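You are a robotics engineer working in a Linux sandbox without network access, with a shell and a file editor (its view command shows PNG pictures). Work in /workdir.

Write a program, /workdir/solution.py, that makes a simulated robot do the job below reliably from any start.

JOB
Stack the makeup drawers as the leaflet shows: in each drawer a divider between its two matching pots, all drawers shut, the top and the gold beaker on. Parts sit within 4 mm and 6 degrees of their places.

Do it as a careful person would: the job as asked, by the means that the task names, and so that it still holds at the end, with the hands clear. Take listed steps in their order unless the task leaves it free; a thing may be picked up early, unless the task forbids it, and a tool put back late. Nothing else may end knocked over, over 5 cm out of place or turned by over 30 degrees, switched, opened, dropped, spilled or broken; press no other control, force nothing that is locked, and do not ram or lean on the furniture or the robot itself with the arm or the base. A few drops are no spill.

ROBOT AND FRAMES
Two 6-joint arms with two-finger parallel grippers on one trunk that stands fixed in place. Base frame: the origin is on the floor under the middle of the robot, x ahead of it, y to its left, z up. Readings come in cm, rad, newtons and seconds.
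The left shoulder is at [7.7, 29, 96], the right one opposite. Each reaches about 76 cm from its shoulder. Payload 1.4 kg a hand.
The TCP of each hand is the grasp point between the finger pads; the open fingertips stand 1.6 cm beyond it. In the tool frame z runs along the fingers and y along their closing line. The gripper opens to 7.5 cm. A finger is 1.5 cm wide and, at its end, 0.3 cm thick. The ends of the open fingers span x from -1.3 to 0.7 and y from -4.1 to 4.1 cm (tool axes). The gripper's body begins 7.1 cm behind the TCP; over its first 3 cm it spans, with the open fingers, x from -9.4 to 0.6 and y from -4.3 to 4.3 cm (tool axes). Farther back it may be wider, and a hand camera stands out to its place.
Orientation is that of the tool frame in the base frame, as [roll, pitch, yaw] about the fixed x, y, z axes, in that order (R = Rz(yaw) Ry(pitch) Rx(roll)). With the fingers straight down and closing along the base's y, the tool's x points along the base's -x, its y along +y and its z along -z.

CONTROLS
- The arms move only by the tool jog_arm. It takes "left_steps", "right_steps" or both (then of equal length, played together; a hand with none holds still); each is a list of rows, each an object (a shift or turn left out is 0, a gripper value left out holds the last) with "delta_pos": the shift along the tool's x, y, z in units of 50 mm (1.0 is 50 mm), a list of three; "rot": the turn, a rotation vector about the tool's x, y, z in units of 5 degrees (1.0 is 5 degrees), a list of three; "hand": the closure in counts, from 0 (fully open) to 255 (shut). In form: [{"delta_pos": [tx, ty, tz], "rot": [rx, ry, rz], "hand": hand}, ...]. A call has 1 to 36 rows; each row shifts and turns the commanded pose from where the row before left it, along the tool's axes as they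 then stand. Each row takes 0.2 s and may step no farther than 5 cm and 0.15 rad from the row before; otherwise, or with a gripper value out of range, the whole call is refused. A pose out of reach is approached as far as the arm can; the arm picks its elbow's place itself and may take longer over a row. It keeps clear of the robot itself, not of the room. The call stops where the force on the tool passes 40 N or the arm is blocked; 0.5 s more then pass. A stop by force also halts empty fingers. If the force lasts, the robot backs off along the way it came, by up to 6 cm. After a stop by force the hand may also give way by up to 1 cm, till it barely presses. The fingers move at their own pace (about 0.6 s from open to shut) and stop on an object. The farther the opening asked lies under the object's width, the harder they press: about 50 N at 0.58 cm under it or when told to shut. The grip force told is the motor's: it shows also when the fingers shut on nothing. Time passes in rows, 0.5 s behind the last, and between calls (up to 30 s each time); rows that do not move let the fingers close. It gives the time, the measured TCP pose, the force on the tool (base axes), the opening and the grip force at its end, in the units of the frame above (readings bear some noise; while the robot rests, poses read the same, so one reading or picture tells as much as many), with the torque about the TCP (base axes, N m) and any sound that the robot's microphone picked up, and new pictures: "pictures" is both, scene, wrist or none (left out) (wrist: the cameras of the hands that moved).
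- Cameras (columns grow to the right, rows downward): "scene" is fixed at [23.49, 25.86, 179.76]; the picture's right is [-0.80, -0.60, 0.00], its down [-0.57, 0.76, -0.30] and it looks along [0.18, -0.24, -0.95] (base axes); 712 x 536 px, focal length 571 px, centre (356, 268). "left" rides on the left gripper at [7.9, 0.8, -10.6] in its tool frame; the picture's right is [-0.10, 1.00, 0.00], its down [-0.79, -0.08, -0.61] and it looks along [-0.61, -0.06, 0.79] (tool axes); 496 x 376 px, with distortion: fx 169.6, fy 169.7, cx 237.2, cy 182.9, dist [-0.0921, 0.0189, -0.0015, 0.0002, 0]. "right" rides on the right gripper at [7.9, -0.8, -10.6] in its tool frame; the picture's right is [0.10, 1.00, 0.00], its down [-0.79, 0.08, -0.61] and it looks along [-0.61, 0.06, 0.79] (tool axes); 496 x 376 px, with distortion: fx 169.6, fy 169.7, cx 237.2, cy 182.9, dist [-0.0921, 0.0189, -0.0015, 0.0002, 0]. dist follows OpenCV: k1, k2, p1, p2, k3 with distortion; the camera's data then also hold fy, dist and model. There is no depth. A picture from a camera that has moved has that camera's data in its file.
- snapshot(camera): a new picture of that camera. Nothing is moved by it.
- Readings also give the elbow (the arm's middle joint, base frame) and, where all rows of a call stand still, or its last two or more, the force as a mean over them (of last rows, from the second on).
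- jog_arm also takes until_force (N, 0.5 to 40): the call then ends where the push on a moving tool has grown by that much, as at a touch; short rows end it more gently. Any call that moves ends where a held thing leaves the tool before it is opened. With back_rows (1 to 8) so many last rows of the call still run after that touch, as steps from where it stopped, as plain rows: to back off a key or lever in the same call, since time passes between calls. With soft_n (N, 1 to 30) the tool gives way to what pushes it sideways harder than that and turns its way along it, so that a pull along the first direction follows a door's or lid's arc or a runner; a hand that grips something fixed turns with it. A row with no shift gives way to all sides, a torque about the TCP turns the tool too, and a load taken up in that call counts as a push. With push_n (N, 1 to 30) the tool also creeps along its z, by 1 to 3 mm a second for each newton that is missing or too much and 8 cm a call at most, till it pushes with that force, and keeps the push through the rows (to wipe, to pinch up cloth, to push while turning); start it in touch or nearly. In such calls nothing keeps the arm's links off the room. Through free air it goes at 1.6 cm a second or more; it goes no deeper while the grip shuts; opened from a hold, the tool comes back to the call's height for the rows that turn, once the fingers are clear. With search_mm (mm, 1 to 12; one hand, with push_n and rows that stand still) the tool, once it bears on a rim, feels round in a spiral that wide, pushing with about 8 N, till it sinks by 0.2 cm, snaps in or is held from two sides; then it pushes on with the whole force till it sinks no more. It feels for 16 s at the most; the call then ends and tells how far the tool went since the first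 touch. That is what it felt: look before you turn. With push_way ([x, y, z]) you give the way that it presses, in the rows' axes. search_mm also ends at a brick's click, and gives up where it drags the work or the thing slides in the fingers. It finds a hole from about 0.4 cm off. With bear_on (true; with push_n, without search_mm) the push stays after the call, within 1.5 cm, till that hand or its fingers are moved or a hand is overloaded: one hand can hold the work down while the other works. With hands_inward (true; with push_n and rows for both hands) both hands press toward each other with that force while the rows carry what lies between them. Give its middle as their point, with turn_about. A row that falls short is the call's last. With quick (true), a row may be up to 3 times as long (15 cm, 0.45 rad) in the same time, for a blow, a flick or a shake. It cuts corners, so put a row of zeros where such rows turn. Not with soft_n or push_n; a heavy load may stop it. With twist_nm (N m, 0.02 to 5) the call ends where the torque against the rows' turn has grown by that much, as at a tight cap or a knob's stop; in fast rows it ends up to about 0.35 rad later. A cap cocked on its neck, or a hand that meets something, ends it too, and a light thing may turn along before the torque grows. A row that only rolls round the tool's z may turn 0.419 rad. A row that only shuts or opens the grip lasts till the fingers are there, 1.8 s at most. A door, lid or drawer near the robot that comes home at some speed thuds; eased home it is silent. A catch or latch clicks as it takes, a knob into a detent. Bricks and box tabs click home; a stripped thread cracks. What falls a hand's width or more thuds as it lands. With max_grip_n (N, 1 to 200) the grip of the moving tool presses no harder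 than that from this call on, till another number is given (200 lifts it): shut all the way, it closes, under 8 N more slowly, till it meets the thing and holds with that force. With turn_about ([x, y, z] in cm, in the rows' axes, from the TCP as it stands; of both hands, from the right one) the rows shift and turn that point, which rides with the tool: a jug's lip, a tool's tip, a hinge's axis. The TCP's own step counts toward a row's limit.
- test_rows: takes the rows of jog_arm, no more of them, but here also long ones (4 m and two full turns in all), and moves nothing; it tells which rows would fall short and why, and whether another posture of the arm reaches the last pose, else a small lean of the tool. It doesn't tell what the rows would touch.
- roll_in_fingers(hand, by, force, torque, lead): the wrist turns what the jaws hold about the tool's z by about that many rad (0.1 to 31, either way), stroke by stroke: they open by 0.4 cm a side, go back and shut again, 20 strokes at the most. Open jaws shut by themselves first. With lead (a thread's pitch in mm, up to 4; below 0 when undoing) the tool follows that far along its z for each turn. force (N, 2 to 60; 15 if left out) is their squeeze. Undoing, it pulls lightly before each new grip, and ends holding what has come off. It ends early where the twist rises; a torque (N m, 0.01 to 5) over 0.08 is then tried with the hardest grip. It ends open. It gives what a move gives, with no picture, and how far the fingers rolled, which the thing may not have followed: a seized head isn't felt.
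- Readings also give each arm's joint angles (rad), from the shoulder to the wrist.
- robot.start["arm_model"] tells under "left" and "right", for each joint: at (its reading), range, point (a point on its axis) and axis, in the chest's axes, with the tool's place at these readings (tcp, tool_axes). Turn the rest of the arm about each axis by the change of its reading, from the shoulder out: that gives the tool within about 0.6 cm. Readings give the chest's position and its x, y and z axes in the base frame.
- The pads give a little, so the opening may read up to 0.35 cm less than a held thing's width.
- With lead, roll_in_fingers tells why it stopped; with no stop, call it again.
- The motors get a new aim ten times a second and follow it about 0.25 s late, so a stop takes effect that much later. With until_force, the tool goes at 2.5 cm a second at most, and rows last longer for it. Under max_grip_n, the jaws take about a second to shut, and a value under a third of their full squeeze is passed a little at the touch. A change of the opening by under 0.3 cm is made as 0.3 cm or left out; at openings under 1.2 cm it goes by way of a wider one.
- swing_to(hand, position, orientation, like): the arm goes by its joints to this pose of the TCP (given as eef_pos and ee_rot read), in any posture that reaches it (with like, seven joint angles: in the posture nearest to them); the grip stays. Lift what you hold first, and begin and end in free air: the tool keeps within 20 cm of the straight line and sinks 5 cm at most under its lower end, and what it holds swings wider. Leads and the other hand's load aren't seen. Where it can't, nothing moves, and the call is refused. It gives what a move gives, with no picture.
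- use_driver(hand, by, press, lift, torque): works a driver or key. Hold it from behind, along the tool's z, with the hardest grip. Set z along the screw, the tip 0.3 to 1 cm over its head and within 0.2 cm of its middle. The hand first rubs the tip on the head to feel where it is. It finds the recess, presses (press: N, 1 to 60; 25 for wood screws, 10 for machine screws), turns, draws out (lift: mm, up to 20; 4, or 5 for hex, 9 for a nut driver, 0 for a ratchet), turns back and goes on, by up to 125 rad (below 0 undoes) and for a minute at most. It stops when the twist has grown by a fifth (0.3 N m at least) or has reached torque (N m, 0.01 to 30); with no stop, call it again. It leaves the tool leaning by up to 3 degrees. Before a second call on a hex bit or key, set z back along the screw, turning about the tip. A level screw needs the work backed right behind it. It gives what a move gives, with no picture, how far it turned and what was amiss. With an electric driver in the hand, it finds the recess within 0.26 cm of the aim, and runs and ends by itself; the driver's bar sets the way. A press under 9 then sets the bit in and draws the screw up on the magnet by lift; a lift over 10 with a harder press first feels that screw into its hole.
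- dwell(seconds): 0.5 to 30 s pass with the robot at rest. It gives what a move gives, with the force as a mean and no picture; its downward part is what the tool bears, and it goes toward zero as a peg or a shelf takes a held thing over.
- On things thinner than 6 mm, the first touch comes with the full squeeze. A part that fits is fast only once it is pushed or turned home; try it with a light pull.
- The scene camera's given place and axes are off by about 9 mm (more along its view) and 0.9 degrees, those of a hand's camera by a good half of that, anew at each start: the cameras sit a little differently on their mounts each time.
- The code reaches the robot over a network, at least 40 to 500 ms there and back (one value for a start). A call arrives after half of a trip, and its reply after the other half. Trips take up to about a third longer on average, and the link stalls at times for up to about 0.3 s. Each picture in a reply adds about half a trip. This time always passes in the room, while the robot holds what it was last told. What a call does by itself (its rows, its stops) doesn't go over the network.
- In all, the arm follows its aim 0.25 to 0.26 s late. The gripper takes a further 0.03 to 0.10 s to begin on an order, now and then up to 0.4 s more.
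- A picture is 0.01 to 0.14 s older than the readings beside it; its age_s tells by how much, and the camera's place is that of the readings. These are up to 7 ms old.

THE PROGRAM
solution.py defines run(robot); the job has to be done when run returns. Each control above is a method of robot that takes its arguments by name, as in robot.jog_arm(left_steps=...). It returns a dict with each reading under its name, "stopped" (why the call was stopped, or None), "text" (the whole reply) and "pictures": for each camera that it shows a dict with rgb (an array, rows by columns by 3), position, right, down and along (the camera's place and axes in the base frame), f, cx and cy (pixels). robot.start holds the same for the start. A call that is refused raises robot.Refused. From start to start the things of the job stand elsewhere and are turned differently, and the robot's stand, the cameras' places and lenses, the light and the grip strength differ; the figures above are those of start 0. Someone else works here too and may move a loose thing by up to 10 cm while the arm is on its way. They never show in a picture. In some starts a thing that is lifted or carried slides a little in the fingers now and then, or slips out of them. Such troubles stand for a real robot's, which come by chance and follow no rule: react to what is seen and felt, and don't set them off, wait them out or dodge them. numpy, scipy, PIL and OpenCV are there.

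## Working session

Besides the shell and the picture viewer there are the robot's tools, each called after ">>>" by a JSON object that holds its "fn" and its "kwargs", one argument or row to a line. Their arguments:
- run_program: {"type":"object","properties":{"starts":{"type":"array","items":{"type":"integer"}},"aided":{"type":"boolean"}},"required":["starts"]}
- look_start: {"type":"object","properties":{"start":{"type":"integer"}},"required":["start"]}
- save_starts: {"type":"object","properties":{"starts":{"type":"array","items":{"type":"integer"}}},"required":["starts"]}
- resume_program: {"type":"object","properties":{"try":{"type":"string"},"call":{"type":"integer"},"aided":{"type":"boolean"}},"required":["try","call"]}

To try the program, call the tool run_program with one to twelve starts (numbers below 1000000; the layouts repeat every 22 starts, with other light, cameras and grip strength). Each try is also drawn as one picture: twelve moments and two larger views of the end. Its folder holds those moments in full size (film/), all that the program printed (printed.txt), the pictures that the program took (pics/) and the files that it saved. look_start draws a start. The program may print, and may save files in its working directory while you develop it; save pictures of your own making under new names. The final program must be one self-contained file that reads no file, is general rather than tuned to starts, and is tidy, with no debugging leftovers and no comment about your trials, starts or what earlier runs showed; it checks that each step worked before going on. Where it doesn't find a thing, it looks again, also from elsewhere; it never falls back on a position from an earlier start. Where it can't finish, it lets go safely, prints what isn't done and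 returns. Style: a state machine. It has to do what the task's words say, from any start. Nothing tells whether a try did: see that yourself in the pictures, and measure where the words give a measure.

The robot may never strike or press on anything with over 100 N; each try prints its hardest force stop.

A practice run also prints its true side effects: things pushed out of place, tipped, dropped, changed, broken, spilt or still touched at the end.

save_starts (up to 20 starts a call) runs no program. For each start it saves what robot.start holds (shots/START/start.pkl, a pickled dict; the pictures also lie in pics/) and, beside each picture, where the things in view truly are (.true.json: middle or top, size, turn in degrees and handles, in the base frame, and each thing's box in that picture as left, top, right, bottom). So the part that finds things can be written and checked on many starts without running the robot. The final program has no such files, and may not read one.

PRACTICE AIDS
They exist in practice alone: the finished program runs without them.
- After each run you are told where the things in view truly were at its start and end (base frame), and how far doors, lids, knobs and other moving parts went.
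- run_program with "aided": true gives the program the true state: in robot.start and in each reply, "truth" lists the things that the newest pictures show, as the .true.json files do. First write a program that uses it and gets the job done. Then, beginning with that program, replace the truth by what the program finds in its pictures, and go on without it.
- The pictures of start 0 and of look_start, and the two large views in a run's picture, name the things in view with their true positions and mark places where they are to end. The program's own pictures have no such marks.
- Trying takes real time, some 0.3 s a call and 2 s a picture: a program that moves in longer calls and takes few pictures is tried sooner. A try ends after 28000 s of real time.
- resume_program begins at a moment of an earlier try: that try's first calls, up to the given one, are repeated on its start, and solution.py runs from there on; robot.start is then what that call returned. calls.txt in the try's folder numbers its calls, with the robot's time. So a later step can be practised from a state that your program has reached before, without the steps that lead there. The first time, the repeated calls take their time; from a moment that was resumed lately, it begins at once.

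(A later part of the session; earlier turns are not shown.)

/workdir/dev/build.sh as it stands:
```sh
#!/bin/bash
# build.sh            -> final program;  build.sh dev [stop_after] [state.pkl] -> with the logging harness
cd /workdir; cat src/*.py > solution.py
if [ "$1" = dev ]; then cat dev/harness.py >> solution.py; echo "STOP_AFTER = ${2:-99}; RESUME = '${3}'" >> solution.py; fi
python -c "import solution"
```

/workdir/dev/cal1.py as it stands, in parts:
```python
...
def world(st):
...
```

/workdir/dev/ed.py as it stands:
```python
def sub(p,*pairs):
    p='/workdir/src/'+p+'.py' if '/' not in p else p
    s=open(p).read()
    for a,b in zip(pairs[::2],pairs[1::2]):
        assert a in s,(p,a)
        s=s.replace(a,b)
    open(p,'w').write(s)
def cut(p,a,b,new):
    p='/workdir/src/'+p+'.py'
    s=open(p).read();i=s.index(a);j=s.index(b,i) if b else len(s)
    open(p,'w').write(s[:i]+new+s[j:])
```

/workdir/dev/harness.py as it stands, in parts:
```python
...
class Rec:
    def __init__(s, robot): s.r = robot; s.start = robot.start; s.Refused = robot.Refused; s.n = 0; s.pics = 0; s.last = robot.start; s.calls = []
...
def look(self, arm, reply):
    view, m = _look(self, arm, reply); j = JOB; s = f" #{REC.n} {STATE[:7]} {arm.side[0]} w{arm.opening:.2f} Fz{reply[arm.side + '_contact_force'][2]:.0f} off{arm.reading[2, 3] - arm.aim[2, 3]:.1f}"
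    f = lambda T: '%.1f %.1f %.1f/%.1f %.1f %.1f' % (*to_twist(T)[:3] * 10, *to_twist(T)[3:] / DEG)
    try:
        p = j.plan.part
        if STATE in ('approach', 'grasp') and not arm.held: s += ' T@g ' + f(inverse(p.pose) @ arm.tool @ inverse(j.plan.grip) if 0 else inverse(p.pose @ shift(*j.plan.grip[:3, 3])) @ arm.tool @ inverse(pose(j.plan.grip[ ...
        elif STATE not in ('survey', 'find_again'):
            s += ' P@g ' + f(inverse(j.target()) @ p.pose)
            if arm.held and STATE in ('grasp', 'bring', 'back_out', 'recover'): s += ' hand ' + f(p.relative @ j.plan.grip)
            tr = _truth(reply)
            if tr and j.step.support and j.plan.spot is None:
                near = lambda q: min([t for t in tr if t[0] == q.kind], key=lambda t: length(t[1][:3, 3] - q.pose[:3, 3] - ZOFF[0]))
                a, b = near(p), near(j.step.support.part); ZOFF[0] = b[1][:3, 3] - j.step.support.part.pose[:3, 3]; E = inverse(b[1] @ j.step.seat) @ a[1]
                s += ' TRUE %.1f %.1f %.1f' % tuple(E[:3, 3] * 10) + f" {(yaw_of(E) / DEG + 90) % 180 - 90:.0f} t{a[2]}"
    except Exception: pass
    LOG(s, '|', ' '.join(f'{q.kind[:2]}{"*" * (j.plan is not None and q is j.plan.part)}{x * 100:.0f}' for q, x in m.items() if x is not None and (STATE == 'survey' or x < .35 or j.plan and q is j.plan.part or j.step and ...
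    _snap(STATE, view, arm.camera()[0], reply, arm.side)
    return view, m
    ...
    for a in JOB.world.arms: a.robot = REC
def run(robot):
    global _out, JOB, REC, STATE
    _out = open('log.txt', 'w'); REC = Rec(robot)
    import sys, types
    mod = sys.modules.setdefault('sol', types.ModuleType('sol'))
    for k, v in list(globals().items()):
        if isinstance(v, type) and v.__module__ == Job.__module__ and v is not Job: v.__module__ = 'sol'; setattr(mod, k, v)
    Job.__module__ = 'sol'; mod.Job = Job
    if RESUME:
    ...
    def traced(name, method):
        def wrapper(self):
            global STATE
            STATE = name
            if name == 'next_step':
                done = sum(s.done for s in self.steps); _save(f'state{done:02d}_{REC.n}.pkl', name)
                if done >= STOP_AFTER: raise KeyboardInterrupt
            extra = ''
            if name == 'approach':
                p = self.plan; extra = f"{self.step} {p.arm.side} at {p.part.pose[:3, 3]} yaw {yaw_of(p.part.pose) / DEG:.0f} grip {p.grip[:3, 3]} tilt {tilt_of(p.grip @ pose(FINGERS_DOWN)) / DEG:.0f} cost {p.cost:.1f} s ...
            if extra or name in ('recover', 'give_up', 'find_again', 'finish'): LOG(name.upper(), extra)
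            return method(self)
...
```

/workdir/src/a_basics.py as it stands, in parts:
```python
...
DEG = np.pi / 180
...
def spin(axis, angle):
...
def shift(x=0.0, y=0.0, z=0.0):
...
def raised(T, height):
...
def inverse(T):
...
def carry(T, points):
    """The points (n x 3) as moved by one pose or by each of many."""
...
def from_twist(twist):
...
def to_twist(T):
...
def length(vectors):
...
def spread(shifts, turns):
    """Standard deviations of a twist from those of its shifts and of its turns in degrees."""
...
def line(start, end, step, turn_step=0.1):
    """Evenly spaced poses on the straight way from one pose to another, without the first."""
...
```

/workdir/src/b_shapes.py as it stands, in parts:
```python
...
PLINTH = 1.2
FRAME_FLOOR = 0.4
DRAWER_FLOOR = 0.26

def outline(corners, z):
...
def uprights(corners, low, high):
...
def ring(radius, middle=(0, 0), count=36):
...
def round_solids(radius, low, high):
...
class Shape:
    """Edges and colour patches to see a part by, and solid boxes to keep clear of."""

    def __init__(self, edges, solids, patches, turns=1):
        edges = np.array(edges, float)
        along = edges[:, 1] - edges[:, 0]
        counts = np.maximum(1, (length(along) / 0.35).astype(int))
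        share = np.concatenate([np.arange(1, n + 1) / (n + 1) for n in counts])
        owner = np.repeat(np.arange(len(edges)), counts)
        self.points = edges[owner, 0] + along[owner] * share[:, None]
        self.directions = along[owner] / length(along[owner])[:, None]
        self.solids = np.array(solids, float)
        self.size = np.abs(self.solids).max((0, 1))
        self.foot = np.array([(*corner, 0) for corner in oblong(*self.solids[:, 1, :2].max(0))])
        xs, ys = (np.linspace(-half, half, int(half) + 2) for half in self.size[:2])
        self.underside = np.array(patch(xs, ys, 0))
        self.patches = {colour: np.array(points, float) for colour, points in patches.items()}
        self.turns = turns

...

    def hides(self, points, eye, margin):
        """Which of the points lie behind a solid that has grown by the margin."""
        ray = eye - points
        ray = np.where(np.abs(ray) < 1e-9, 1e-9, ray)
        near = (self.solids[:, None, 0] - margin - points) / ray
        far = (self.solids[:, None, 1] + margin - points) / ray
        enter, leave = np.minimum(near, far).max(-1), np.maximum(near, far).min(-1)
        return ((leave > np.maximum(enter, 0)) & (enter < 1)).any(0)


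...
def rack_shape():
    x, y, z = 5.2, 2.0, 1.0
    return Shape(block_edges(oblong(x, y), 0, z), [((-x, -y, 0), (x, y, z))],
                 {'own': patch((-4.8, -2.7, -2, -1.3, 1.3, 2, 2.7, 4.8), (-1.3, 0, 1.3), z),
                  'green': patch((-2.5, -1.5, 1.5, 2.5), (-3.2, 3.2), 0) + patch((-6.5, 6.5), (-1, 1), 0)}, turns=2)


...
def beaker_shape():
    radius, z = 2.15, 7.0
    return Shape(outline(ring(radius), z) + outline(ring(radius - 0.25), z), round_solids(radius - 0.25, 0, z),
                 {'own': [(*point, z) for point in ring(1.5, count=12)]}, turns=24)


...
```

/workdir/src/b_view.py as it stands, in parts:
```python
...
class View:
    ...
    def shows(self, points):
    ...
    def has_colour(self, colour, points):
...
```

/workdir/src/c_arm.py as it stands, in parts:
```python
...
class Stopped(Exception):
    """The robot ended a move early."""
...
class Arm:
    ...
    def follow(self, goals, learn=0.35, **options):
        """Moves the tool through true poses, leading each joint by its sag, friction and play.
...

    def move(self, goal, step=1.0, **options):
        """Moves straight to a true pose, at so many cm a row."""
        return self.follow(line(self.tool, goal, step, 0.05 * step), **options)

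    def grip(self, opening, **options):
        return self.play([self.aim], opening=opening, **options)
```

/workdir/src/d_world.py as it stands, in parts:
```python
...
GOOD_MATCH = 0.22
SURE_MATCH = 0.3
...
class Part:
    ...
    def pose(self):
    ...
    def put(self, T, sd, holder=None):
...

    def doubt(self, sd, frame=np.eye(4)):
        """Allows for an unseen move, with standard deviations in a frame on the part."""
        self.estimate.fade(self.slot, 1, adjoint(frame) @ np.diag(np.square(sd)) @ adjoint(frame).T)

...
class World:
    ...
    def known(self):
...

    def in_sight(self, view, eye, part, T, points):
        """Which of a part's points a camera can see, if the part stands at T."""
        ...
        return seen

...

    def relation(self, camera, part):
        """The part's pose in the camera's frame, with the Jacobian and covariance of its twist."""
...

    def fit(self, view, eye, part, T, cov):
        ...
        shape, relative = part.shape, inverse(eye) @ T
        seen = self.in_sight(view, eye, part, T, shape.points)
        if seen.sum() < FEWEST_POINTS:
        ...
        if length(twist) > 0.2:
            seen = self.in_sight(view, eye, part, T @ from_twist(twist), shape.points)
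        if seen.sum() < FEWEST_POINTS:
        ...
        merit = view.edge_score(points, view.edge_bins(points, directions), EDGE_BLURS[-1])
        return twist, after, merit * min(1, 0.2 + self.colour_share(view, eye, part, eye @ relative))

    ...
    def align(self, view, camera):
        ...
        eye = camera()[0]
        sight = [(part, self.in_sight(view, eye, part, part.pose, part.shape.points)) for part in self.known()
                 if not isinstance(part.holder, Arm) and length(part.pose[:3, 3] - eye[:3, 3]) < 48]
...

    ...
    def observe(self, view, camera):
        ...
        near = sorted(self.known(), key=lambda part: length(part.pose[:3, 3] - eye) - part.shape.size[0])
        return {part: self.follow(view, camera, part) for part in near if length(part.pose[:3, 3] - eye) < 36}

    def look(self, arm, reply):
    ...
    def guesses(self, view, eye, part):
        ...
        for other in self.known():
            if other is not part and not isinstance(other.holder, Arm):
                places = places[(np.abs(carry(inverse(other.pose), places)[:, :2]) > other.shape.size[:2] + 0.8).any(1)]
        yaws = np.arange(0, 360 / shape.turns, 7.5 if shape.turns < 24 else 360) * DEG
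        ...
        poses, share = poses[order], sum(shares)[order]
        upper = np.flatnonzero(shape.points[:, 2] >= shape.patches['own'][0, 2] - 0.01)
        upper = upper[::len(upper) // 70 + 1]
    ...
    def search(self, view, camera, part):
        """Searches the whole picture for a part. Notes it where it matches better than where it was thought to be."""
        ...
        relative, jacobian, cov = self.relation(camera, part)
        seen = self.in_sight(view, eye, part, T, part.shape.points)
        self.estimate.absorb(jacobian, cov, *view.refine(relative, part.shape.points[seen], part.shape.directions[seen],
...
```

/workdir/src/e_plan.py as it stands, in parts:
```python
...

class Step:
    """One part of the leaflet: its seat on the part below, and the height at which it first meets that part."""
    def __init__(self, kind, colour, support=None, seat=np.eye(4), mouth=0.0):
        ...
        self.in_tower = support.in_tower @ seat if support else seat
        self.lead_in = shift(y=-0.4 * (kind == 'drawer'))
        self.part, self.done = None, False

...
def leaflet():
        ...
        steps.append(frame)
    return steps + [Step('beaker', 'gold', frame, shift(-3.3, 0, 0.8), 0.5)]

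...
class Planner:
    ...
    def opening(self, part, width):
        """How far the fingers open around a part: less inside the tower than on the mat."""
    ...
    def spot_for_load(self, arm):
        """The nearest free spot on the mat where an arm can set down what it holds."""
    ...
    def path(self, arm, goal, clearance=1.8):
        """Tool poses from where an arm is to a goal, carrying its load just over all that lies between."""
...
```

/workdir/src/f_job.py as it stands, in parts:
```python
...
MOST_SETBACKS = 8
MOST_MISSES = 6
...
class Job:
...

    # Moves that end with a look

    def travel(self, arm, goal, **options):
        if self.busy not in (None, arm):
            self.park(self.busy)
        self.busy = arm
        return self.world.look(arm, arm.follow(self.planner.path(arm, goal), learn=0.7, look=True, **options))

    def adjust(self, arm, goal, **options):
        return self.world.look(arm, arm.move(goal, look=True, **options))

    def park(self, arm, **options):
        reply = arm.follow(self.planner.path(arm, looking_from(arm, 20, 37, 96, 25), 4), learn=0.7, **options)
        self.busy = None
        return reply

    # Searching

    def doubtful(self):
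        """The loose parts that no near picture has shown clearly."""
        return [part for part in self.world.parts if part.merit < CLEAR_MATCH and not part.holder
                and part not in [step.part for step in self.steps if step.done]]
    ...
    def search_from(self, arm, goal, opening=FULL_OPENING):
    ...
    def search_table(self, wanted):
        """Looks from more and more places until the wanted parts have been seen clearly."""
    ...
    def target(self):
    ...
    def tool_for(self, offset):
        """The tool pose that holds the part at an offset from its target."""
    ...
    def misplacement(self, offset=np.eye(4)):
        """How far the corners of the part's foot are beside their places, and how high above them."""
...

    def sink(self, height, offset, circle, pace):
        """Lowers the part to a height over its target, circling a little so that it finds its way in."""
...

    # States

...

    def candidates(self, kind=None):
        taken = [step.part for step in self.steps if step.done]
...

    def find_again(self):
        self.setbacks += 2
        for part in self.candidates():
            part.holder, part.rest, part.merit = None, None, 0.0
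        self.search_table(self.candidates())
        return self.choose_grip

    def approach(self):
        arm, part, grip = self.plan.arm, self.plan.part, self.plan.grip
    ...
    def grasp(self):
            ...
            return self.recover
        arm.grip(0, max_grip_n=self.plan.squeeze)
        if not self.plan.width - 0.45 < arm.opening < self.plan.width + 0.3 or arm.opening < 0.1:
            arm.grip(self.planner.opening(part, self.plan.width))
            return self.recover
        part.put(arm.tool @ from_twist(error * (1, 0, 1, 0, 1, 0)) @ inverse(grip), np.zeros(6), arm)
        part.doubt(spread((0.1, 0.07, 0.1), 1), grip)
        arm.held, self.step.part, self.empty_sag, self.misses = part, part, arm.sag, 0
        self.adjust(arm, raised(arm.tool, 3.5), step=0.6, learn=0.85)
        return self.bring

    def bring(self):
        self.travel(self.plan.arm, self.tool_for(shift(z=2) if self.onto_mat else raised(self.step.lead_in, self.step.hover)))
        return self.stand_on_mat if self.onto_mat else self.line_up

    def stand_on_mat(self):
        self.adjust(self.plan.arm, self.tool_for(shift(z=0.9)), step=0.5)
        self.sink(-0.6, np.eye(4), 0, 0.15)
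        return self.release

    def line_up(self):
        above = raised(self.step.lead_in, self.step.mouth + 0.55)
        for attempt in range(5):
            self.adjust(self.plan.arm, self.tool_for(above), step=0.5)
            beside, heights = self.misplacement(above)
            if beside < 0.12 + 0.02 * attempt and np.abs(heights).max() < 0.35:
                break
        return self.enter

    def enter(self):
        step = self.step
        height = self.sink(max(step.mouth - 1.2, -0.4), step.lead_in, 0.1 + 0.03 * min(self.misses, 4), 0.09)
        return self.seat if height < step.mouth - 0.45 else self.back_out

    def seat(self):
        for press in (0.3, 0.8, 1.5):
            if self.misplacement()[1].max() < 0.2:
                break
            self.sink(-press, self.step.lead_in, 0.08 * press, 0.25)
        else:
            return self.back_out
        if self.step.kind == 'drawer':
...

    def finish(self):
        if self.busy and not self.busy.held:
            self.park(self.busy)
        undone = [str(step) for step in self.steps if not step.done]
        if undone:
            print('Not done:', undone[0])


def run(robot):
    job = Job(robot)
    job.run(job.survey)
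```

View /workdir/tmp/s.png

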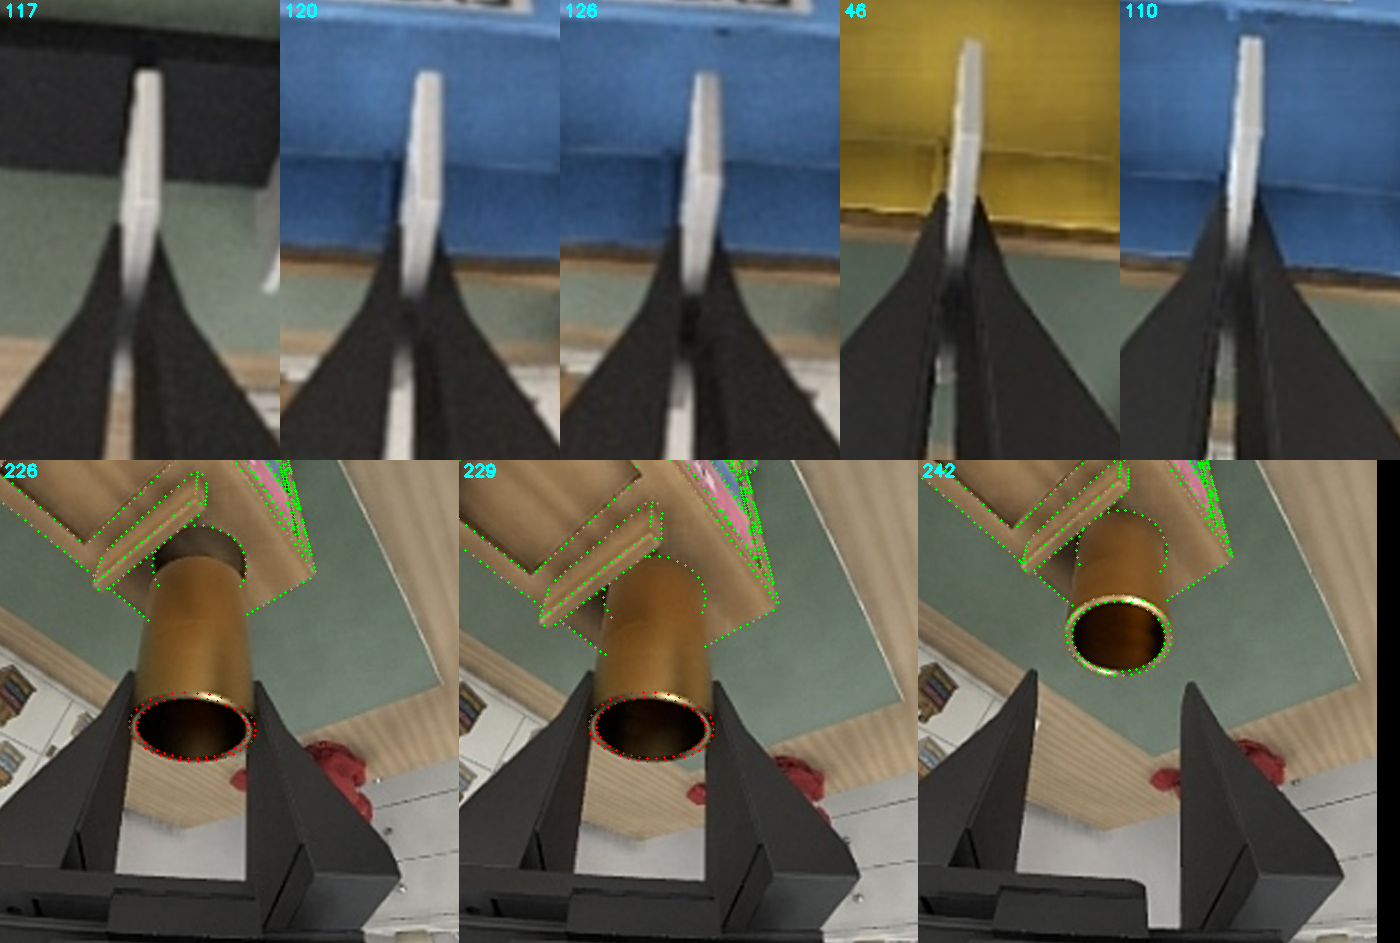

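```bash
cd /workdir
python - <<'EOF'
exec(open('/workdir/dev/ed.py').read())
sub('b_shapes',"FRAME_FLOOR = 0.4\nDRAWER_FLOOR = 0.26","FRAME_FLOOR = 0.45\nDRAWER_FLOOR = 0.28",
"    def __init__(self, edges, solids, patches, turns=1):\n        edges = np.array(edges, float)\n","    def __init__(self, edges, solids, patches, turns=1, flanks=()):\n        edges = np.array(edges + list(flanks), float)\n",
"        counts = np.maximum(1, (length(along) / 0.35).astype(int))\n","        counts = np.maximum(3 if turns == 2 else 1, (length(along) / 0.35).astype(int))\n",
"        self.solids = np.array(solids, float)\n","        self.on_flank = owner >= len(edges) - len(flanks)\n        self.solids = np.array(solids, float)\n",
"    def hides(self, points, eye, margin):",'''    def edges_from(self, eye):
        """Which points lie on an edge as seen from there. A round flank has one only where the eye grazes it."""
        outward, ray = self.points[:, :2], eye[:2] - self.points[:, :2]
        return ~self.on_flank | (np.abs((outward * ray).sum(1)) < 0.09 * length(outward) * length(ray))

    def hides(self, points, eye, margin):''',
"x, y, z = 5.2, 2.0, 1.0","x, y, z = 5.2, 2.0, 1.15",
'''    return Shape(outline(ring(radius), z) + outline(ring(radius - 0.25), z), round_solids(radius - 0.25, 0, z),
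                 {'own': [(*point, z) for point in ring(1.5, count=12)]}, turns=24)''','''    edges = outline(ring(radius), 0) + outline(ring(radius), z) + outline(ring(radius - 0.25), z)
    return Shape(edges, round_solids(radius - 0.05, 0, z), {'own': [(*point, z) for point in ring(1.5, count=12)]},
                 turns=24, flanks=uprights(ring(radius), 0, z))''')
cut('d_world',"    def in_sight(self","    def relation(self",'''    def in_sight(self, view, eye, part, T, points=None):
        """Which of a part's points, by default those on its edges, a camera can see if the part stands at T."""
        shape, viewpoint = part.shape, (inverse(T) @ eye)[:3, 3]
        points, seen = (shape.points, shape.edges_from(viewpoint)) if points is None else (points, True)
        seen = seen & view.shows(carry(inverse(eye) @ T, points)) & ~shape.hides(points, viewpoint, -0.02)
        for other in self.known():
            if other is not part and seen.any():
                back = inverse(other.pose)
                if length((back @ T)[:3, 3]) < 24:
                    seen[seen] = ~other.shape.hides(carry(back @ T, points[seen]), (back @ eye)[:3, 3], 0.03)
        return seen

    def colour_share(self, view, eye, part, T):
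        """How far the part shows the colours that it should have. Its own colour counts the most."""
        result = 1.0
        for (colour, points), least in zip(part.patches, (0.25, 0.75)):
            points = points[self.in_sight(view, eye, part, T, points + 0.05 * Z)]
            if len(points) > 2:
                result *= min(1, least + 1.5 * (1 - least) * view.has_colour(colour, carry(inverse(eye) @ T, points)).mean())
        return result

''')
sub('d_world',"self.in_sight(view, eye, part, T, shape.points)","self.in_sight(view, eye, part, T)",
"T @ from_twist(twist), shape.points)","T @ from_twist(twist))",
"merit * min(1, 0.2 + self.colour_share(view, eye, part, eye @ relative))","merit * self.colour_share(view, eye, part, eye @ relative)",
"part.pose, part.shape.points)) for","part.pose)) for",
"self.in_sight(view, eye, part, T, part.shape.points)","self.in_sight(view, eye, part, T)",
"        upper = np.flatnonzero(shape.points[:, 2] >= shape.patches['own'][0, 2] - 0.01)","        upper = np.flatnonzero(shape.points[:, 2] >= shape.patches['own'][0, 2] - 0.01)",
"            if other is not part and not isinstance(other.holder, Arm):\n","            if other is not part and other.holder is None:\n",
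"        return {part: self.follow(view, camera, part) for part in near if length(part.pose[:3, 3] - eye) < 36}\n",
'''        merits = {part: self.follow(view, camera, part) for part in near if length(part.pose[:3, 3] - eye) < 36}
        self.drop_doubles()
        return merits

    def drop_doubles(self):
        """Forgets the less certain of two loose parts that are thought to be in one place."""
        loose = sorted((part for part in self.known() if not part.holder), key=lambda part: part.merit)
        for weak, strong in itertools.combinations(loose, 2):
            if weak.found and weak.shape is strong.shape and length((weak.pose - strong.pose)[:3, 3]) < 2:
                weak.forget()
''',
"    def doubt(self, sd","    def forget(self):\n        self.holder, self.rest, self.merit = None, None, 0.0\n\n    def doubt(self, sd")
sub('e_plan',"shift(-3.3, 0, 0.8), 0.5)","shift(-3.3, 0, 0.6), 0.7)",
"        self.lead_in = shift(y=-0.4 * (kind == 'drawer'))\n","        self.lead_in = LEAD_INS.get(kind, np.eye(4))\n",
"class Step:","# A drawer comes down a little open, and a divider with its back end first.\nLEAD_INS = {'drawer': shift(y=-0.4), 'divider': pose(spin(X, -4 * DEG), (0, -0.17, 0.25))}\n\n\nclass Step:")
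cut('f_job',"    # Moves that end with a look","    def park(self",'''    # Moves that end with a look

    def watch(self, arm, goals, **options):
        reply = arm.follow(goals, look=True, **options)
        if arm.held and not self.gripping():
            raise Stopped('the hand is empty')
        return self.world.look(arm, reply)

    def travel(self, arm, goal, **options):
        if self.busy not in (None, arm):
            self.park(self.busy)
        self.busy = arm
        return self.watch(arm, self.planner.path(arm, goal), learn=0.7, **options)

    def adjust(self, arm, goal, step=1.0, **options):
        return self.watch(arm, line(arm.tool, goal, step, 0.05 * step), **options)

    def gripping(self):
        return max(self.plan.width - 0.45, 0.1) < self.plan.arm.opening < self.plan.width + 0.3

''')
cut('c_arm',"    def move(self, goal","    def grip(self","")
cut('f_job',"    def sink(self","    # States",'''    def sink(self, offsets, circle, pace):
        """Lowers the part through offsets from its target, circling a little so that it finds its way in."""
        way = [raised(offsets[0], (inverse(self.target()) @ self.plan.part.pose - offsets[0])[2, 3])]
        for offset in offsets:
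            way += line(way[-1], offset, pace, pace / 4)
        rows = np.arange(len(way))
        radii, angles = circle * np.minimum(np.minimum(rows, rows[::-1]) / 2, 1), rows * np.pi / 3 + self.misses
        twists = radii[:, None] * np.c_[np.cos(angles), np.sin(angles), np.zeros((len(rows), 3)), np.sin(0.6 * angles)]
        twists *= (1, 0.3 if self.step.kind == 'divider' else 1, 0, 0, 0, 0.06)
        self.watch(self.plan.arm, self.tool_for(np.array(way) @ from_twist(twists))[1:], learn=0)
        return self.misplacement()[1].max()

''')
cut('f_job',"    def find_again(self","    def approach(self",'''    def find_again(self):
        self.setbacks += 2
        for part in self.candidates():
            part.forget()
        self.search_table(self.candidates())
        return self.choose_grip

''')
cut('f_job',"        arm.grip(0, max_grip_n","    def finish(self",'''        arm.grip(0, max_grip_n=self.plan.squeeze)
        if not self.gripping():
            arm.grip(self.planner.opening(part, self.plan.width))
            return self.recover
        # The pads centre the part between them, and leave its place along them as it is.
        error = to_twist(inverse(arm.tool) @ part.pose @ grip)
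        part.put(arm.tool @ from_twist(error * (1, 0, 1, 0, 1, 0)) @ inverse(grip), np.zeros(6), arm)
        part.doubt(spread((0.1, 0.07, 0.1), 1), grip)
        arm.held, self.step.part, self.empty_sag, self.misses = part, part, arm.sag, 0
        self.adjust(arm, raised(arm.tool, 3.5), step=0.6, learn=0.85)
        return self.bring

    def bring(self):
        arm = self.plan.arm
        if self.onto_mat:
            self.travel(arm, self.tool_for(shift(z=2)))
            return self.stand_on_mat
        support = self.step.support.part
        self.world.base.doubt(spread((0.1, 0.1, 0), np.array([0, 0, 0.5])))
        support.doubt(spread((0.03, 0.1, 0.02), 0.2))
        _, merits = self.travel(arm, self.tool_for(raised(self.step.lead_in, self.step.hover)))
        return self.line_up if (merits.get(support) or 0) > GOOD_MATCH else self.find_tower

    def find_tower(self):
        arm, base = self.plan.arm, self.world.base
        self.setbacks += 2
        if self.setbacks > MOST_SETBACKS:
            return self.give_up
        base.doubt(spread((0.7, 0.7, 0), np.array([0, 0, 4])))
        view, merits = self.adjust(arm, raised(arm.tool, 5))
        if (merits.get(self.step.support.part) or 0) < SURE_MATCH:
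            base.merit = 0.0
            self.world.search(view, arm.camera, base)
        return self.bring

    def stand_on_mat(self):
        self.adjust(self.plan.arm, self.tool_for(shift(z=0.9)), step=0.5)
        self.sink([shift(z=-0.6)], 0, 0.15)
        return self.release

    def line_up(self):
        above = raised(self.step.lead_in, self.step.mouth + 0.55)
        for attempt in range(5):
            self.adjust(self.plan.arm, self.tool_for(above), step=0.5)
            beside, heights = self.misplacement(above)
            if beside < 0.12 + 0.02 * attempt and np.abs(heights).max() < 0.35:
                break
        return self.enter

    def enter(self):
        step, height = self.step, max(self.step.mouth - 1.3, -0.4)
        way = [raised(step.lead_in, height)]
        if step.kind == 'divider':
            # The low end slides up to the drawer's back wall, which then guides the other end in.
            inside = raised(step.lead_in, step.mouth - 0.5)
            way = [inside, shift(y=0.35) @ inside, shift(0, 0.12, step.mouth - 0.7), shift(z=height)]
        reached = self.sink(way, 0.1 + 0.025 * min(self.misses, 4), 0.09)
        return self.seat if reached < max(height + 0.55, 0.35) else self.back_out

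    def seat(self):
        offset = self.step.lead_in if self.step.kind == 'drawer' else np.eye(4)
        for press in (0.3, 0.8, 1.5):
            if self.misplacement()[1].max() < 0.2:
                break
            self.sink([raised(offset, -press)], 0.08 * press, 0.25)
        if self.misplacement()[1].max() > 0.3:
            return self.back_out
        if self.step.kind == 'drawer':
            self.adjust(self.plan.arm, self.tool_for(shift(0, 0.15, -0.05)), step=0.15, learn=0)
        return self.release

    def back_out(self):
        arm = self.plan.arm
        self.misses += 1
        self.adjust(arm, raised(arm.tool, self.step.mouth + 1.0 - self.misplacement()[1].min()), step=0.4, learn=0)
        return self.line_up if self.misses < MOST_MISSES else self.give_up

    def release(self):
        arm, part = self.plan.arm, self.plan.part
        resting = part.pose
        arm.held, arm.sag = None, self.empty_sag
        part.put(resting, spread(0.12, 1.2), None if self.onto_mat else self.world.base)
        arm.grip(self.plan.width + 1.1)
        self.adjust(arm, raised(arm.tool, 4), step=0.5, learn=0.7)
        return self.check

    def check(self):
        part = self.plan.part
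        if self.giving_up:
            return self.finish
        if part.merit < SURE_MATCH:
            part.doubt(spread(0.5, 4))
            self.adjust(self.plan.arm, raised(self.plan.arm.tool, 2))
        if part.merit < GOOD_MATCH:
            return self.find_again
        beside, heights = self.misplacement()
        if self.plan.spot is None and (not self.step.support or beside < 0.3 and np.abs(heights).max() < 0.35):
            self.step.done = True
            return self.next_step
        self.setbacks += 1
        return self.choose_grip

    def recover(self):
        """Backs off after a stop or a failed grip, and goes on from what the hand still holds."""
        arm = self.busy
        self.setbacks += 1
        if self.setbacks > MOST_SETBACKS + 4:
            return self.report
        if arm and arm.held and not self.gripping():
            return self.find_dropped
        if arm:
            self.adjust(arm, raised(arm.tool, 4), step=0.5, learn=0)
        if self.giving_up or self.setbacks > MOST_SETBACKS:
            return self.give_up
        return self.bring if arm and arm.held else self.choose_grip if self.step else self.survey

    def find_dropped(self):
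        arm, part = self.plan.arm, self.plan.part
        arm.held, arm.sag = None, self.empty_sag
        part.forget()
        self.search_from(arm, raised(arm.tool, 5))
        return self.choose_grip

    def give_up(self):
        arm, self.giving_up = self.busy, True
        if arm and arm.held:
            self.plan.spot = self.planner.spot_for_load(arm)
            if self.plan.spot is not None:
                return self.bring
        return self.finish

''')
cut('f_job',"    def finish(self","def run(robot)",'''    def finish(self):
        if self.busy and not self.busy.held:
            self.park(self.busy)
        return self.report

    def report(self):
        undone = [str(step) for step in self.steps if not step.done]
        if undone:
            print('Not done:', undone[0])


''')
sub('f_job',"    def candidates(self, kind=None):","    def candidates(self):")
sub('/workdir/dev/harness.py',"'find_again', 'finish')","'find_again', 'finish', 'find_dropped', 'find_tower')","elif STATE not in ('survey', 'find_again'):","elif STATE not in ('survey', 'find_again', 'find_dropped'):")
EOF
cat > dev/digest.py <<'EOF'
# one line per step of each log
import sys,glob,re
for f in sorted(sum([glob.glob(f'/workdir/runs/{a}/log.txt') for a in sys.argv[1:]],[])):
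    out=[];last=None;L=open(f).read().split('\n')
    for l in L:
        w=l.split()
        if not w: continue
        if w[0]=='APPROACH':
            k=w[2][:3]+w[4]+w[6][0].upper()+('(spot)' if 'spot None' not in l else '');out.append(('\n   ' if w[2] in('frame','top') and last!=w[2] else ' ')+k+':');last=w[2]
        elif w[0][0]=='#':
            s=w[1];out.append(dict(survey='v',approac='a',grasp='g',bring='b',stand_o='m',line_up='l',enter='e',seat='s',back_ou='X',release='r',check='c').get(s,'?'))
            m=re.search(r'TRUE (\S+) (\S+) (\S+) (\S+) t(\d+)',l)
            if s=='release' and m and (max(abs(float(m[1])),abs(float(m[2])))>2.1 or abs(float(m[3]))>2.5 or int(m[5])>1): out.append(f'<{m[1]},{m[2]},{m[3]},t{m[5]}>')
        elif w[0] in('STOPPED','SOUND'): out.append(f'[{l.strip()[:110]}]')
        elif w[0].isupper(): out.append(f' {w[0]} ')
        elif w[0]=='end': out.append(' '+l[4:].replace('array',''))
        elif 'Error' in w[0]: out.append(l)
    print(f.split('/')[-2],''.join(out))
EOF
python dev/digest.py '011*'; dev/build.sh dev
```

```text
011_start110 vvvvv bas0R:aaggbmmr dra2L:a dra2L:aaggbllllessr div2R:aaggbllesr pot2R:aaggblesr pot2R:aaggbllesr
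   fra6L:aaggblller dra6L:aaggblessr div6R:aaggggblesr pot6R:aaggblesr<2.8,0.0,0.9,t0> pot6R:a pot6R:aaggblesr
   fra10L:aaggbller dra11L:a FIND_AGAIN ? dra11L:a FIND_AGAIN ? dra11L:aaggbllessr div11R:aaggbllesr pot11R:aaggblesr pot11R:aaggblllesr
   top15L:aaggbller bea16R:aaggblleXlleXlleXler FINISH  cpu 70 site (([40.5, -2. ]), -90)
011_start129 vvvvvvvvvv bas0L:aaggbmmr dra2L:aaggblleXlessr div2R:aaggblesr pot2R:aaggbllllesr pot2R:aaggblesr
   fra6L:aaggbler dra6L(spot):a dra6L:aaggblleXleXlessr div6R:aaggbllesssXlesssXllesssXllesssXlesssXlesssXlesss GIVE_UP  FINISH  cpu 56 site (([40.5, -4. ]), -90)
```

>>> {"fn": "run_program", "kwargs": {
  "starts": [129,111,112,113,114,115],
  "aided": true
}}

```text
start 129: the program ran to its end; ended at 487 s after 135 calls; force stops 0; side effects: none; picture: runs/012_start129/film.png
truly, at the start (base frame, cm): drawer tower base middle [52.1, 1.2, 78.1], turned -6.0 degrees; makeup drawer middle [52.0, 33.9, 76.6], turned -91.0 degrees; drawer divider middle [55.7, -18.6, 76.7], turned -91.0 degrees; face balm pot middle [39.7, -17.4, 76.1], turned -91.0 degrees; face balm pot middle [48.2, -24.1, 76.1], turned -149.0 degrees; stacking frame middle [65.1, 16.3, 77.5], turned -91.0 degrees; makeup drawer middle [52.6, 16.4, 76.6], turned -91.0 degrees; drawer divider middle [55.6, -22.6, 76.7], turned -91.0 degrees; eye shadow pot middle [39.5, -31.4, 76.1], turned -91.0 degrees; eye shadow pot middle [46.7, -17.5, 76.1], turned -91.0 degrees; stacking frame middle [38.7, 18.1, 77.5], turned 9.0 degrees; makeup drawer middle [40.2, 34.1, 76.6], turned -91.0 degrees; drawer divider middle [55.6, -26.6, 76.7], turned -91.0 degrees; lip balm pot middle [39.6, -24.4, 76.1], turned -91.0 degrees; lip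 balm pot middle [47.4, -30.9, 76.1], turned 167.0 degrees; tower top middle [65.3, 33.8, 76.7], turned -91.0 degrees
truly, at the end (base frame, cm): drawer tower base middle [43.2, -1.5, 78.1], turned -106.0 degrees; makeup drawer middle [42.0, -1.2, 78.3], turned -105.0 degrees; drawer divider middle [55.6, -18.7, 76.7], turned -91.0 degrees; face balm pot middle [31.5, -25.6, 75.3], turned -102.0 degrees; face balm pot middle [48.2, -24.1, 76.1], turned -149.0 degrees; stacking frame middle [65.1, 16.3, 77.5], turned -91.0 degrees; makeup drawer middle [52.6, 16.4, 76.6], turned -91.0 degrees; drawer divider middle [55.6, -22.7, 76.7], turned -91.0 degrees; eye shadow pot middle [39.5, -31.4, 76.1], turned -91.0 degrees; eye shadow pot middle [46.7, -17.5, 76.1], turned -91.0 degrees; stacking frame middle [38.7, 18.1, 77.5], turned 9.0 degrees; makeup drawer middle [40.2, 34.1, 76.6], turned -91.0 degrees; drawer divider middle [42.8, -1.4, 78.4], turned -105.0 degrees; lip balm pot middle [39.6, -24.4, 76.1], turned -91.0 degrees; lip balm pot middle [47.4, -30.9, 76.1], turned 167.0 degrees; tower top middle [65.3, 33.8, 76.7], turned -91.0 degrees
Not done: yellow pot at 2 cm

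start 111: the program ran to its end; ended at 441 s after 142 calls; force stops 1, the hardest at 40 N; side effects: tower drawer is still touched; picture: runs/012_start111/film.png
truly, at the start (base frame, cm): drawer tower base middle [59.4, -3.7, 78.1], turned -76.0 degrees; makeup drawer middle [50.0, 33.2, 76.6], turned -89.0 degrees; drawer divider middle [55.5, -19.2, 76.7], turned -89.0 degrees; face balm pot middle [39.5, -18.6, 76.1], turned -89.0 degrees; face balm pot middle [46.7, -25.4, 76.1], turned -89.0 degrees; stacking frame middle [63.7, 16.0, 77.5], turned -89.0 degrees; makeup drawer middle [52.8, 16.2, 76.6], turned -81.0 degrees; drawer divider middle [55.6, -23.2, 76.7], turned -89.0 degrees; eye shadow pot middle [39.8, -32.6, 76.1], turned -89.0 degrees; eye shadow pot middle [46.5, -18.4, 76.1], turned -89.0 degrees; stacking frame middle [32.8, 11.3, 77.4], turned 121.0 degrees; makeup drawer middle [38.2, 32.9, 76.6], turned -89.0 degrees; drawer divider middle [55.7, -27.2, 76.7], turned -89.0 degrees; lip balm pot middle [39.7, -25.6, 76.1], turned -89.0 degrees; lip balm pot middle [46.8, -32.4, 76.1], turned -89.0 degrees; tower top middle [63.3, 33.5, 76.7], turned -89.0 degrees
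truly, at the end (base frame, cm): drawer tower base middle [42.8, -5.0, 78.1], turned -82.0 degrees; makeup drawer middle [30.9, -4.2, 79.8], turned -138.0 degrees; drawer divider middle [55.6, -19.2, 76.7], turned -89.0 degrees; face balm pot middle [39.5, -18.6, 76.1], turned -89.0 degrees; face balm pot middle [46.7, -25.4, 76.1], turned -89.0 degrees; stacking frame middle [63.7, 16.0, 77.5], turned -89.0 degrees; makeup drawer middle [52.8, 16.3, 76.6], turned -81.0 degrees; drawer divider middle [55.6, -23.2, 76.7], turned -89.0 degrees; eye shadow pot middle [39.9, -32.6, 76.1], turned -89.0 degrees; eye shadow pot middle [46.5, -18.4, 76.1], turned -89.0 degrees; stacking frame middle [32.8, 11.3, 77.4], turned 121.0 degrees; makeup drawer middle [38.2, 32.9, 76.6], turned -89.0 degrees; drawer divider middle [55.7, -27.2, 76.7], turned -89.0 degrees; lip balm pot middle [39.7, -25.6, 76.1], turned -89.0 degrees; lip balm pot middle [46.9, -32.4, 76.1], turned -89.0 degrees; tower top middle [63.3, 33.5, 76.7], turned -89.0 degrees
Not done: yellow drawer at 2 cm

start 112: the program ran to its end; ended at 466 s after 120 calls; force stops 0; side effects: none; picture: runs/012_start112/film.png
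truly, at the start (base frame, cm): drawer tower base middle [56.8, -2.4, 78.1], turned 56.0 degrees; makeup drawer middle [50.7, 35.5, 76.6], turned -90.0 degrees; drawer divider middle [55.0, -17.0, 76.7], turned -90.0 degrees; face balm pot middle [39.0, -16.0, 76.1], turned -90.0 degrees; face balm pot middle [46.0, -23.0, 76.1], turned -90.0 degrees; stacking frame middle [64.0, 18.0, 77.5], turned -90.0 degrees; makeup drawer middle [51.5, 18.0, 76.6], turned -90.0 degrees; drawer divider middle [55.0, -21.0, 76.7], turned -90.0 degrees; eye shadow pot middle [39.0, -30.0, 76.1], turned -90.0 degrees; eye shadow pot middle [46.0, -16.0, 76.1], turned -90.0 degrees; stacking frame middle [30.3, 13.6, 77.2], turned -115.0 degrees; makeup drawer middle [38.9, 35.5, 76.6], turned -90.0 degrees; drawer divider middle [55.0, -25.0, 76.7], turned -90.0 degrees; lip balm pot middle [39.0, -23.0, 76.1], turned -90.0 degrees; lip balm pot middle [46.0, -30.0, 76.1], turned -90.0 degrees; tower top middle [64.0, 35.5, 76.7], turned -90.0 degrees
truly, at the end (base frame, cm): drawer tower base middle [44.9, -3.1, 78.1], turned 180.0 degrees; makeup drawer middle [44.9, -2.1, 78.3], turned 180.0 degrees; drawer divider middle [55.0, -17.0, 76.7], turned -90.0 degrees; face balm pot middle [47.7, -2.8, 78.2], turned -104.0 degrees; stacking frame middle [64.0, 18.0, 77.5], turned -90.0 degrees; makeup drawer middle [44.6, 14.1, 76.6], turned -91.0 degrees; drawer divider middle [55.0, -21.0, 76.7], turned -90.0 degrees; eye shadow pot middle [39.0, -30.0, 76.1], turned -90.0 degrees; eye shadow pot middle [46.0, -16.0, 76.1], turned -90.0 degrees; stacking frame middle [44.9, -3.1, 83.3], turned 180.0 degrees; makeup drawer middle [38.9, 35.5, 76.6], turned -90.0 degrees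; lip balm pot middle [39.0, -23.0, 76.1], turned -90.0 degrees; lip balm pot middle [46.0, -30.0, 76.1], turned -90.0 degrees; tower top middle [64.0, 35.5, 76.7], turned -90.0 degrees; brush beaker middle [42.5, -37.5, 78.3], turned -90.0 degrees; divider holder middle [55.0, -21.0, 75.4], turned -90.0 degrees
Not done: blue drawer at 6 cm

start 113: the program ran to its end; ended at 557 s after 118 calls; force stops 0; side effects: none; picture: runs/012_start113/film.png
truly, at the start (base frame, cm): drawer tower base middle [60.6, 17.8, 78.1], turned 160.0 degrees; makeup drawer middle [50.6, 54.3, 76.6], turned -89.0 degrees; drawer divider middle [55.4, 1.8, 76.7], turned -89.0 degrees; face balm pot middle [39.4, 2.7, 76.1], turned -89.0 degrees; face balm pot middle [46.5, -4.3, 76.1], turned -89.0 degrees; stacking frame middle [39.3, 33.9, 77.5], turned -102.0 degrees; makeup drawer middle [51.6, 36.8, 76.6], turned -89.0 degrees; drawer divider middle [55.4, -2.2, 76.7], turned -89.0 degrees; eye shadow pot middle [39.5, -11.3, 76.1], turned -89.0 degrees; eye shadow pot middle [45.7, 3.7, 76.1], turned -42.0 degrees; stacking frame middle [32.0, 16.9, 77.3], turned -61.0 degrees; makeup drawer middle [38.8, 54.2, 76.6], turned -89.0 degrees; drawer divider middle [55.5, -6.2, 76.7], turned -89.0 degrees; lip balm pot middle [39.5, -4.3, 76.1], turned -89.0 degrees; lip balm pot middle [46.5, -11.3, 76.1], turned -89.0 degrees; tower top middle [63.8, 50.5, 76.7], turned -91.0 degrees
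truly, at the end (base frame, cm): drawer tower base middle [52.6, 17.8, 78.1], turned -165.0 degrees; makeup drawer middle [52.3, 18.8, 78.3], turned -165.0 degrees; drawer divider middle [55.4, 1.8, 76.7], turned -89.0 degrees; face balm pot middle [39.4, 2.7, 76.1], turned -89.0 degrees; face balm pot middle [46.5, -4.3, 76.1], turned -89.0 degrees; stacking frame middle [39.3, 33.9, 77.5], turned -102.0 degrees; makeup drawer middle [51.6, 36.8, 76.6], turned -89.0 degrees; drawer divider middle [55.4, -2.2, 76.7], turned -89.0 degrees; eye shadow pot middle [39.5, -11.3, 76.1], turned -89.0 degrees; eye shadow pot middle [45.7, 3.7, 76.1], turned -42.0 degrees; stacking frame middle [32.0, 16.9, 77.3], turned -60.0 degrees; makeup drawer middle [38.8, 54.2, 76.6], turned -89.0 degrees; drawer divider middle [55.5, -6.2, 76.7], turned -89.0 degrees; lip balm pot middle [39.5, -4.3, 76.1], turned -89.0 degrees; lip balm pot middle [46.5, -11.3, 76.1], turned -89.0 degrees; tower top middle [63.8, 50.5, 76.7], turned -91.0 degrees
Not done: white divider at 2 cm

start 114: the program ran to its end; ended at 697 s after 207 calls; force stops 0; side effects: none; picture: runs/012_start114/film.png
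truly, at the start (base frame, cm): drawer tower base middle [51.8, 1.7, 78.1], turned 165.0 degrees; makeup drawer middle [47.7, 30.9, 76.6], turned -79.0 degrees; drawer divider middle [51.3, -17.8, 76.7], turned -90.0 degrees; face balm pot middle [35.3, -16.7, 76.1], turned -90.0 degrees; face balm pot middle [42.3, -23.8, 76.1], turned -90.0 degrees; stacking frame middle [60.5, 17.1, 77.5], turned -90.0 degrees; makeup drawer middle [48.0, 17.2, 76.6], turned -90.0 degrees; drawer divider middle [51.3, -21.8, 76.7], turned -90.0 degrees; eye shadow pot middle [35.2, -30.7, 76.1], turned -90.0 degrees; eye shadow pot middle [42.3, -16.8, 76.1], turned -90.0 degrees; stacking frame middle [33.4, 16.4, 77.5], turned 81.0 degrees; makeup drawer middle [35.5, 34.8, 76.6], turned -90.0 degrees; drawer divider middle [51.3, -25.8, 76.7], turned -90.0 degrees; lip balm pot middle [35.3, -23.7, 76.1], turned -90.0 degrees; lip balm pot middle [42.2, -30.8, 76.1], turned -90.0 degrees; tower top middle [60.6, 34.6, 76.7], turned -90.0 degrees
truly, at the end (base frame, cm): drawer tower base middle [39.6, -2.8, 78.1], turned 180.0 degrees; makeup drawer middle [39.7, -1.8, 78.3], turned 180.0 degrees; drawer divider middle [39.5, 9.4, 76.3], turned 75.0 degrees; face balm pot middle [36.9, -2.5, 78.2], turned -121.0 degrees; face balm pot middle [42.3, -2.7, 78.2], turned -106.0 degrees; stacking frame middle [39.6, -2.9, 87.9], turned 180.0 degrees; makeup drawer middle [39.6, -1.8, 82.9], turned 180.0 degrees; drawer divider middle [39.5, -2.7, 83.0], turned 0.0 degrees; eye shadow pot middle [42.3, -2.7, 82.8], turned -90.0 degrees; eye shadow pot middle [36.6, -2.6, 82.8], turned -106.0 degrees; stacking frame middle [39.6, -2.9, 83.3], turned 180.0 degrees; makeup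 drawer middle [39.6, -1.9, 87.5], turned 180.0 degrees; drawer divider middle [39.7, -2.6, 78.4], turned 0.0 degrees; lip balm pot middle [35.3, -23.7, 76.1], turned -90.0 degrees; lip balm pot middle [42.2, -30.8, 76.1], turned -90.0 degrees; tower top middle [60.6, 34.6, 76.7], turned -90.0 degrees
Not done: white divider at 11 cm

start 115: the program ran to its end; ended at 544 s after 171 calls; force stops 0; side effects: none; picture: runs/012_start115/film.png
truly, at the start (base frame, cm): drawer tower base middle [61.1, -0.5, 78.1], turned 133.0 degrees; makeup drawer middle [50.7, 35.5, 76.6], turned -90.0 degrees; drawer divider middle [55.0, -17.0, 76.7], turned -90.0 degrees; face balm pot middle [39.0, -16.0, 76.1], turned -90.0 degrees; face balm pot middle [46.0, -23.0, 76.1], turned -90.0 degrees; stacking frame middle [64.0, 18.0, 77.5], turned -90.0 degrees; makeup drawer middle [51.5, 18.0, 76.6], turned -90.0 degrees; drawer divider middle [55.0, -21.0, 76.7], turned -90.0 degrees; eye shadow pot middle [39.0, -30.0, 76.1], turned -90.0 degrees; eye shadow pot middle [46.0, -16.0, 76.1], turned -90.0 degrees; stacking frame middle [32.1, 14.6, 77.3], turned -122.0 degrees; makeup drawer middle [38.9, 35.5, 76.6], turned -90.0 degrees; drawer divider middle [55.0, -25.0, 76.7], turned -90.0 degrees; lip balm pot middle [39.0, -23.0, 76.1], turned -90.0 degrees; lip balm pot middle [46.0, -30.0, 76.1], turned -90.0 degrees; tower top middle [64.0, 35.5, 76.7], turned -90.0 degrees
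truly, at the end (base frame, cm): drawer tower base middle [46.2, -3.7, 78.1], turned -170.0 degrees; makeup drawer middle [43.7, 9.3, 76.6], turned 67.0 degrees; drawer divider middle [55.0, -17.0, 76.7], turned -90.0 degrees; face balm pot middle [39.0, -16.0, 76.1], turned -90.0 degrees; face balm pot middle [46.0, -23.0, 76.1], turned -90.0 degrees; stacking frame middle [64.0, 18.0, 77.5], turned -90.0 degrees; makeup drawer middle [51.9, 19.2, 76.6], turned -95.0 degrees; drawer divider middle [55.0, -21.0, 76.7], turned -90.0 degrees; eye shadow pot middle [39.0, -30.0, 76.1], turned -90.0 degrees; eye shadow pot middle [46.0, -16.0, 76.1], turned -90.0 degrees; stacking frame middle [32.1, 14.6, 77.3], turned -122.0 degrees; makeup drawer middle [38.9, 35.5, 76.6], turned -90.0 degrees; drawer divider middle [55.0, -25.0, 76.7], turned -90.0 degrees; lip balm pot middle [39.0, -23.0, 76.1], turned -90.0 degrees; lip balm pot middle [46.0, -30.0, 76.1], turned -90.0 degrees; tower top middle [64.0, 35.5, 76.7], turned -90.0 degrees
Not done: yellow drawer at 2 cm
```

```bash
cd /workdir; python dev/digest.py '012*' | cut -c1-900
```

```text
012_start111 vvvvvvvvvv bas0R:aaggbmmr dra2L:aaggbllllleXllllleXllllleXllllleXllllleXllllleX GIVE_UP  RECOVER  FIND_DROPPED ? dra2R:[STOPPED stopped in row 5 (left hand): the force on the tool passed its limit at 40 N (the readings are from af] RECOVER ? GIVE_UP  FINISH  cpu 37 site (([42., -6.]), -90)
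012_start112 vvvvvvvvvv bas0R:aaggbmmr dra2L:a dra2L:aaggblllessr div2R:aaggblesr pot2R:aaggblesr pot2R:aaggblesr<2.2,-0.0,0.7,t0>
   fra6R:aaggbller dra6L:aaggbleXlleXleXleXleXleX GIVE_UP bmmr FINISH  cpu 46 site (([45., -2.]), -180)
012_start113 vvvvvvvvvv bas0L:aaggbmmr dra2L:aaggblessr div2L:a FIND_AGAIN ?????????? div2L:a FIND_AGAIN ?????????? FIND_AGAIN ?????????? FIND_AGAIN ?????????? FIND_AGAIN ?????????? GIVE_UP  FINISH  cpu 49 site (([52.5, 18. ]), -165)
012_start114 vvvvvvvvvv bas0L:aaaggbmmr dra2L:aaggblessr div2R:aaggblesr pot2R:aagggblesr<2.6,0.5,0.7,t0> pot2R:aaggbllesr
   fra6L:aaggbler dra6L:aaggblessr div7R:aaggbllesr pot7R:aaggblesr pot7R:aaggbllesr
   fra10L:aagggbler dra11L:aaggbllessr div11R:aaggbllesr div11L:aaggbleXlleXleXleXleXllleX GIVE_UP bmmr FINISH  cpu 63 site (([39., -2.]), -180)
012_start115 vvvvvvvvvv bas0L:aaaggbmmr dra2L:aaggblllllesssr<8.8,-133.5,-16.5,t0>c FIND_AGAIN ?????????? dra2L:a FIND_AGAIN ?????????? dra2L:a FIND_AGAIN ?????????? dra2L:a FIND_AGAIN ?????????? dra2L:a FIND_AGAIN ?????????? GIVE_UP  FINISH  cpu 61 site (([45., -2.]), -165)
012_start129 vvvvvvvvvv bas0L:aaggbmmr dra2L:aagggblessr div2R:aaggblllllesr pot2R:aaggbllllleXllllleXllllleXllllleXllllleXllllleX GIVE_UP bmmr FINISH  cpu 42 site (([42., -2.]), -105)
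```

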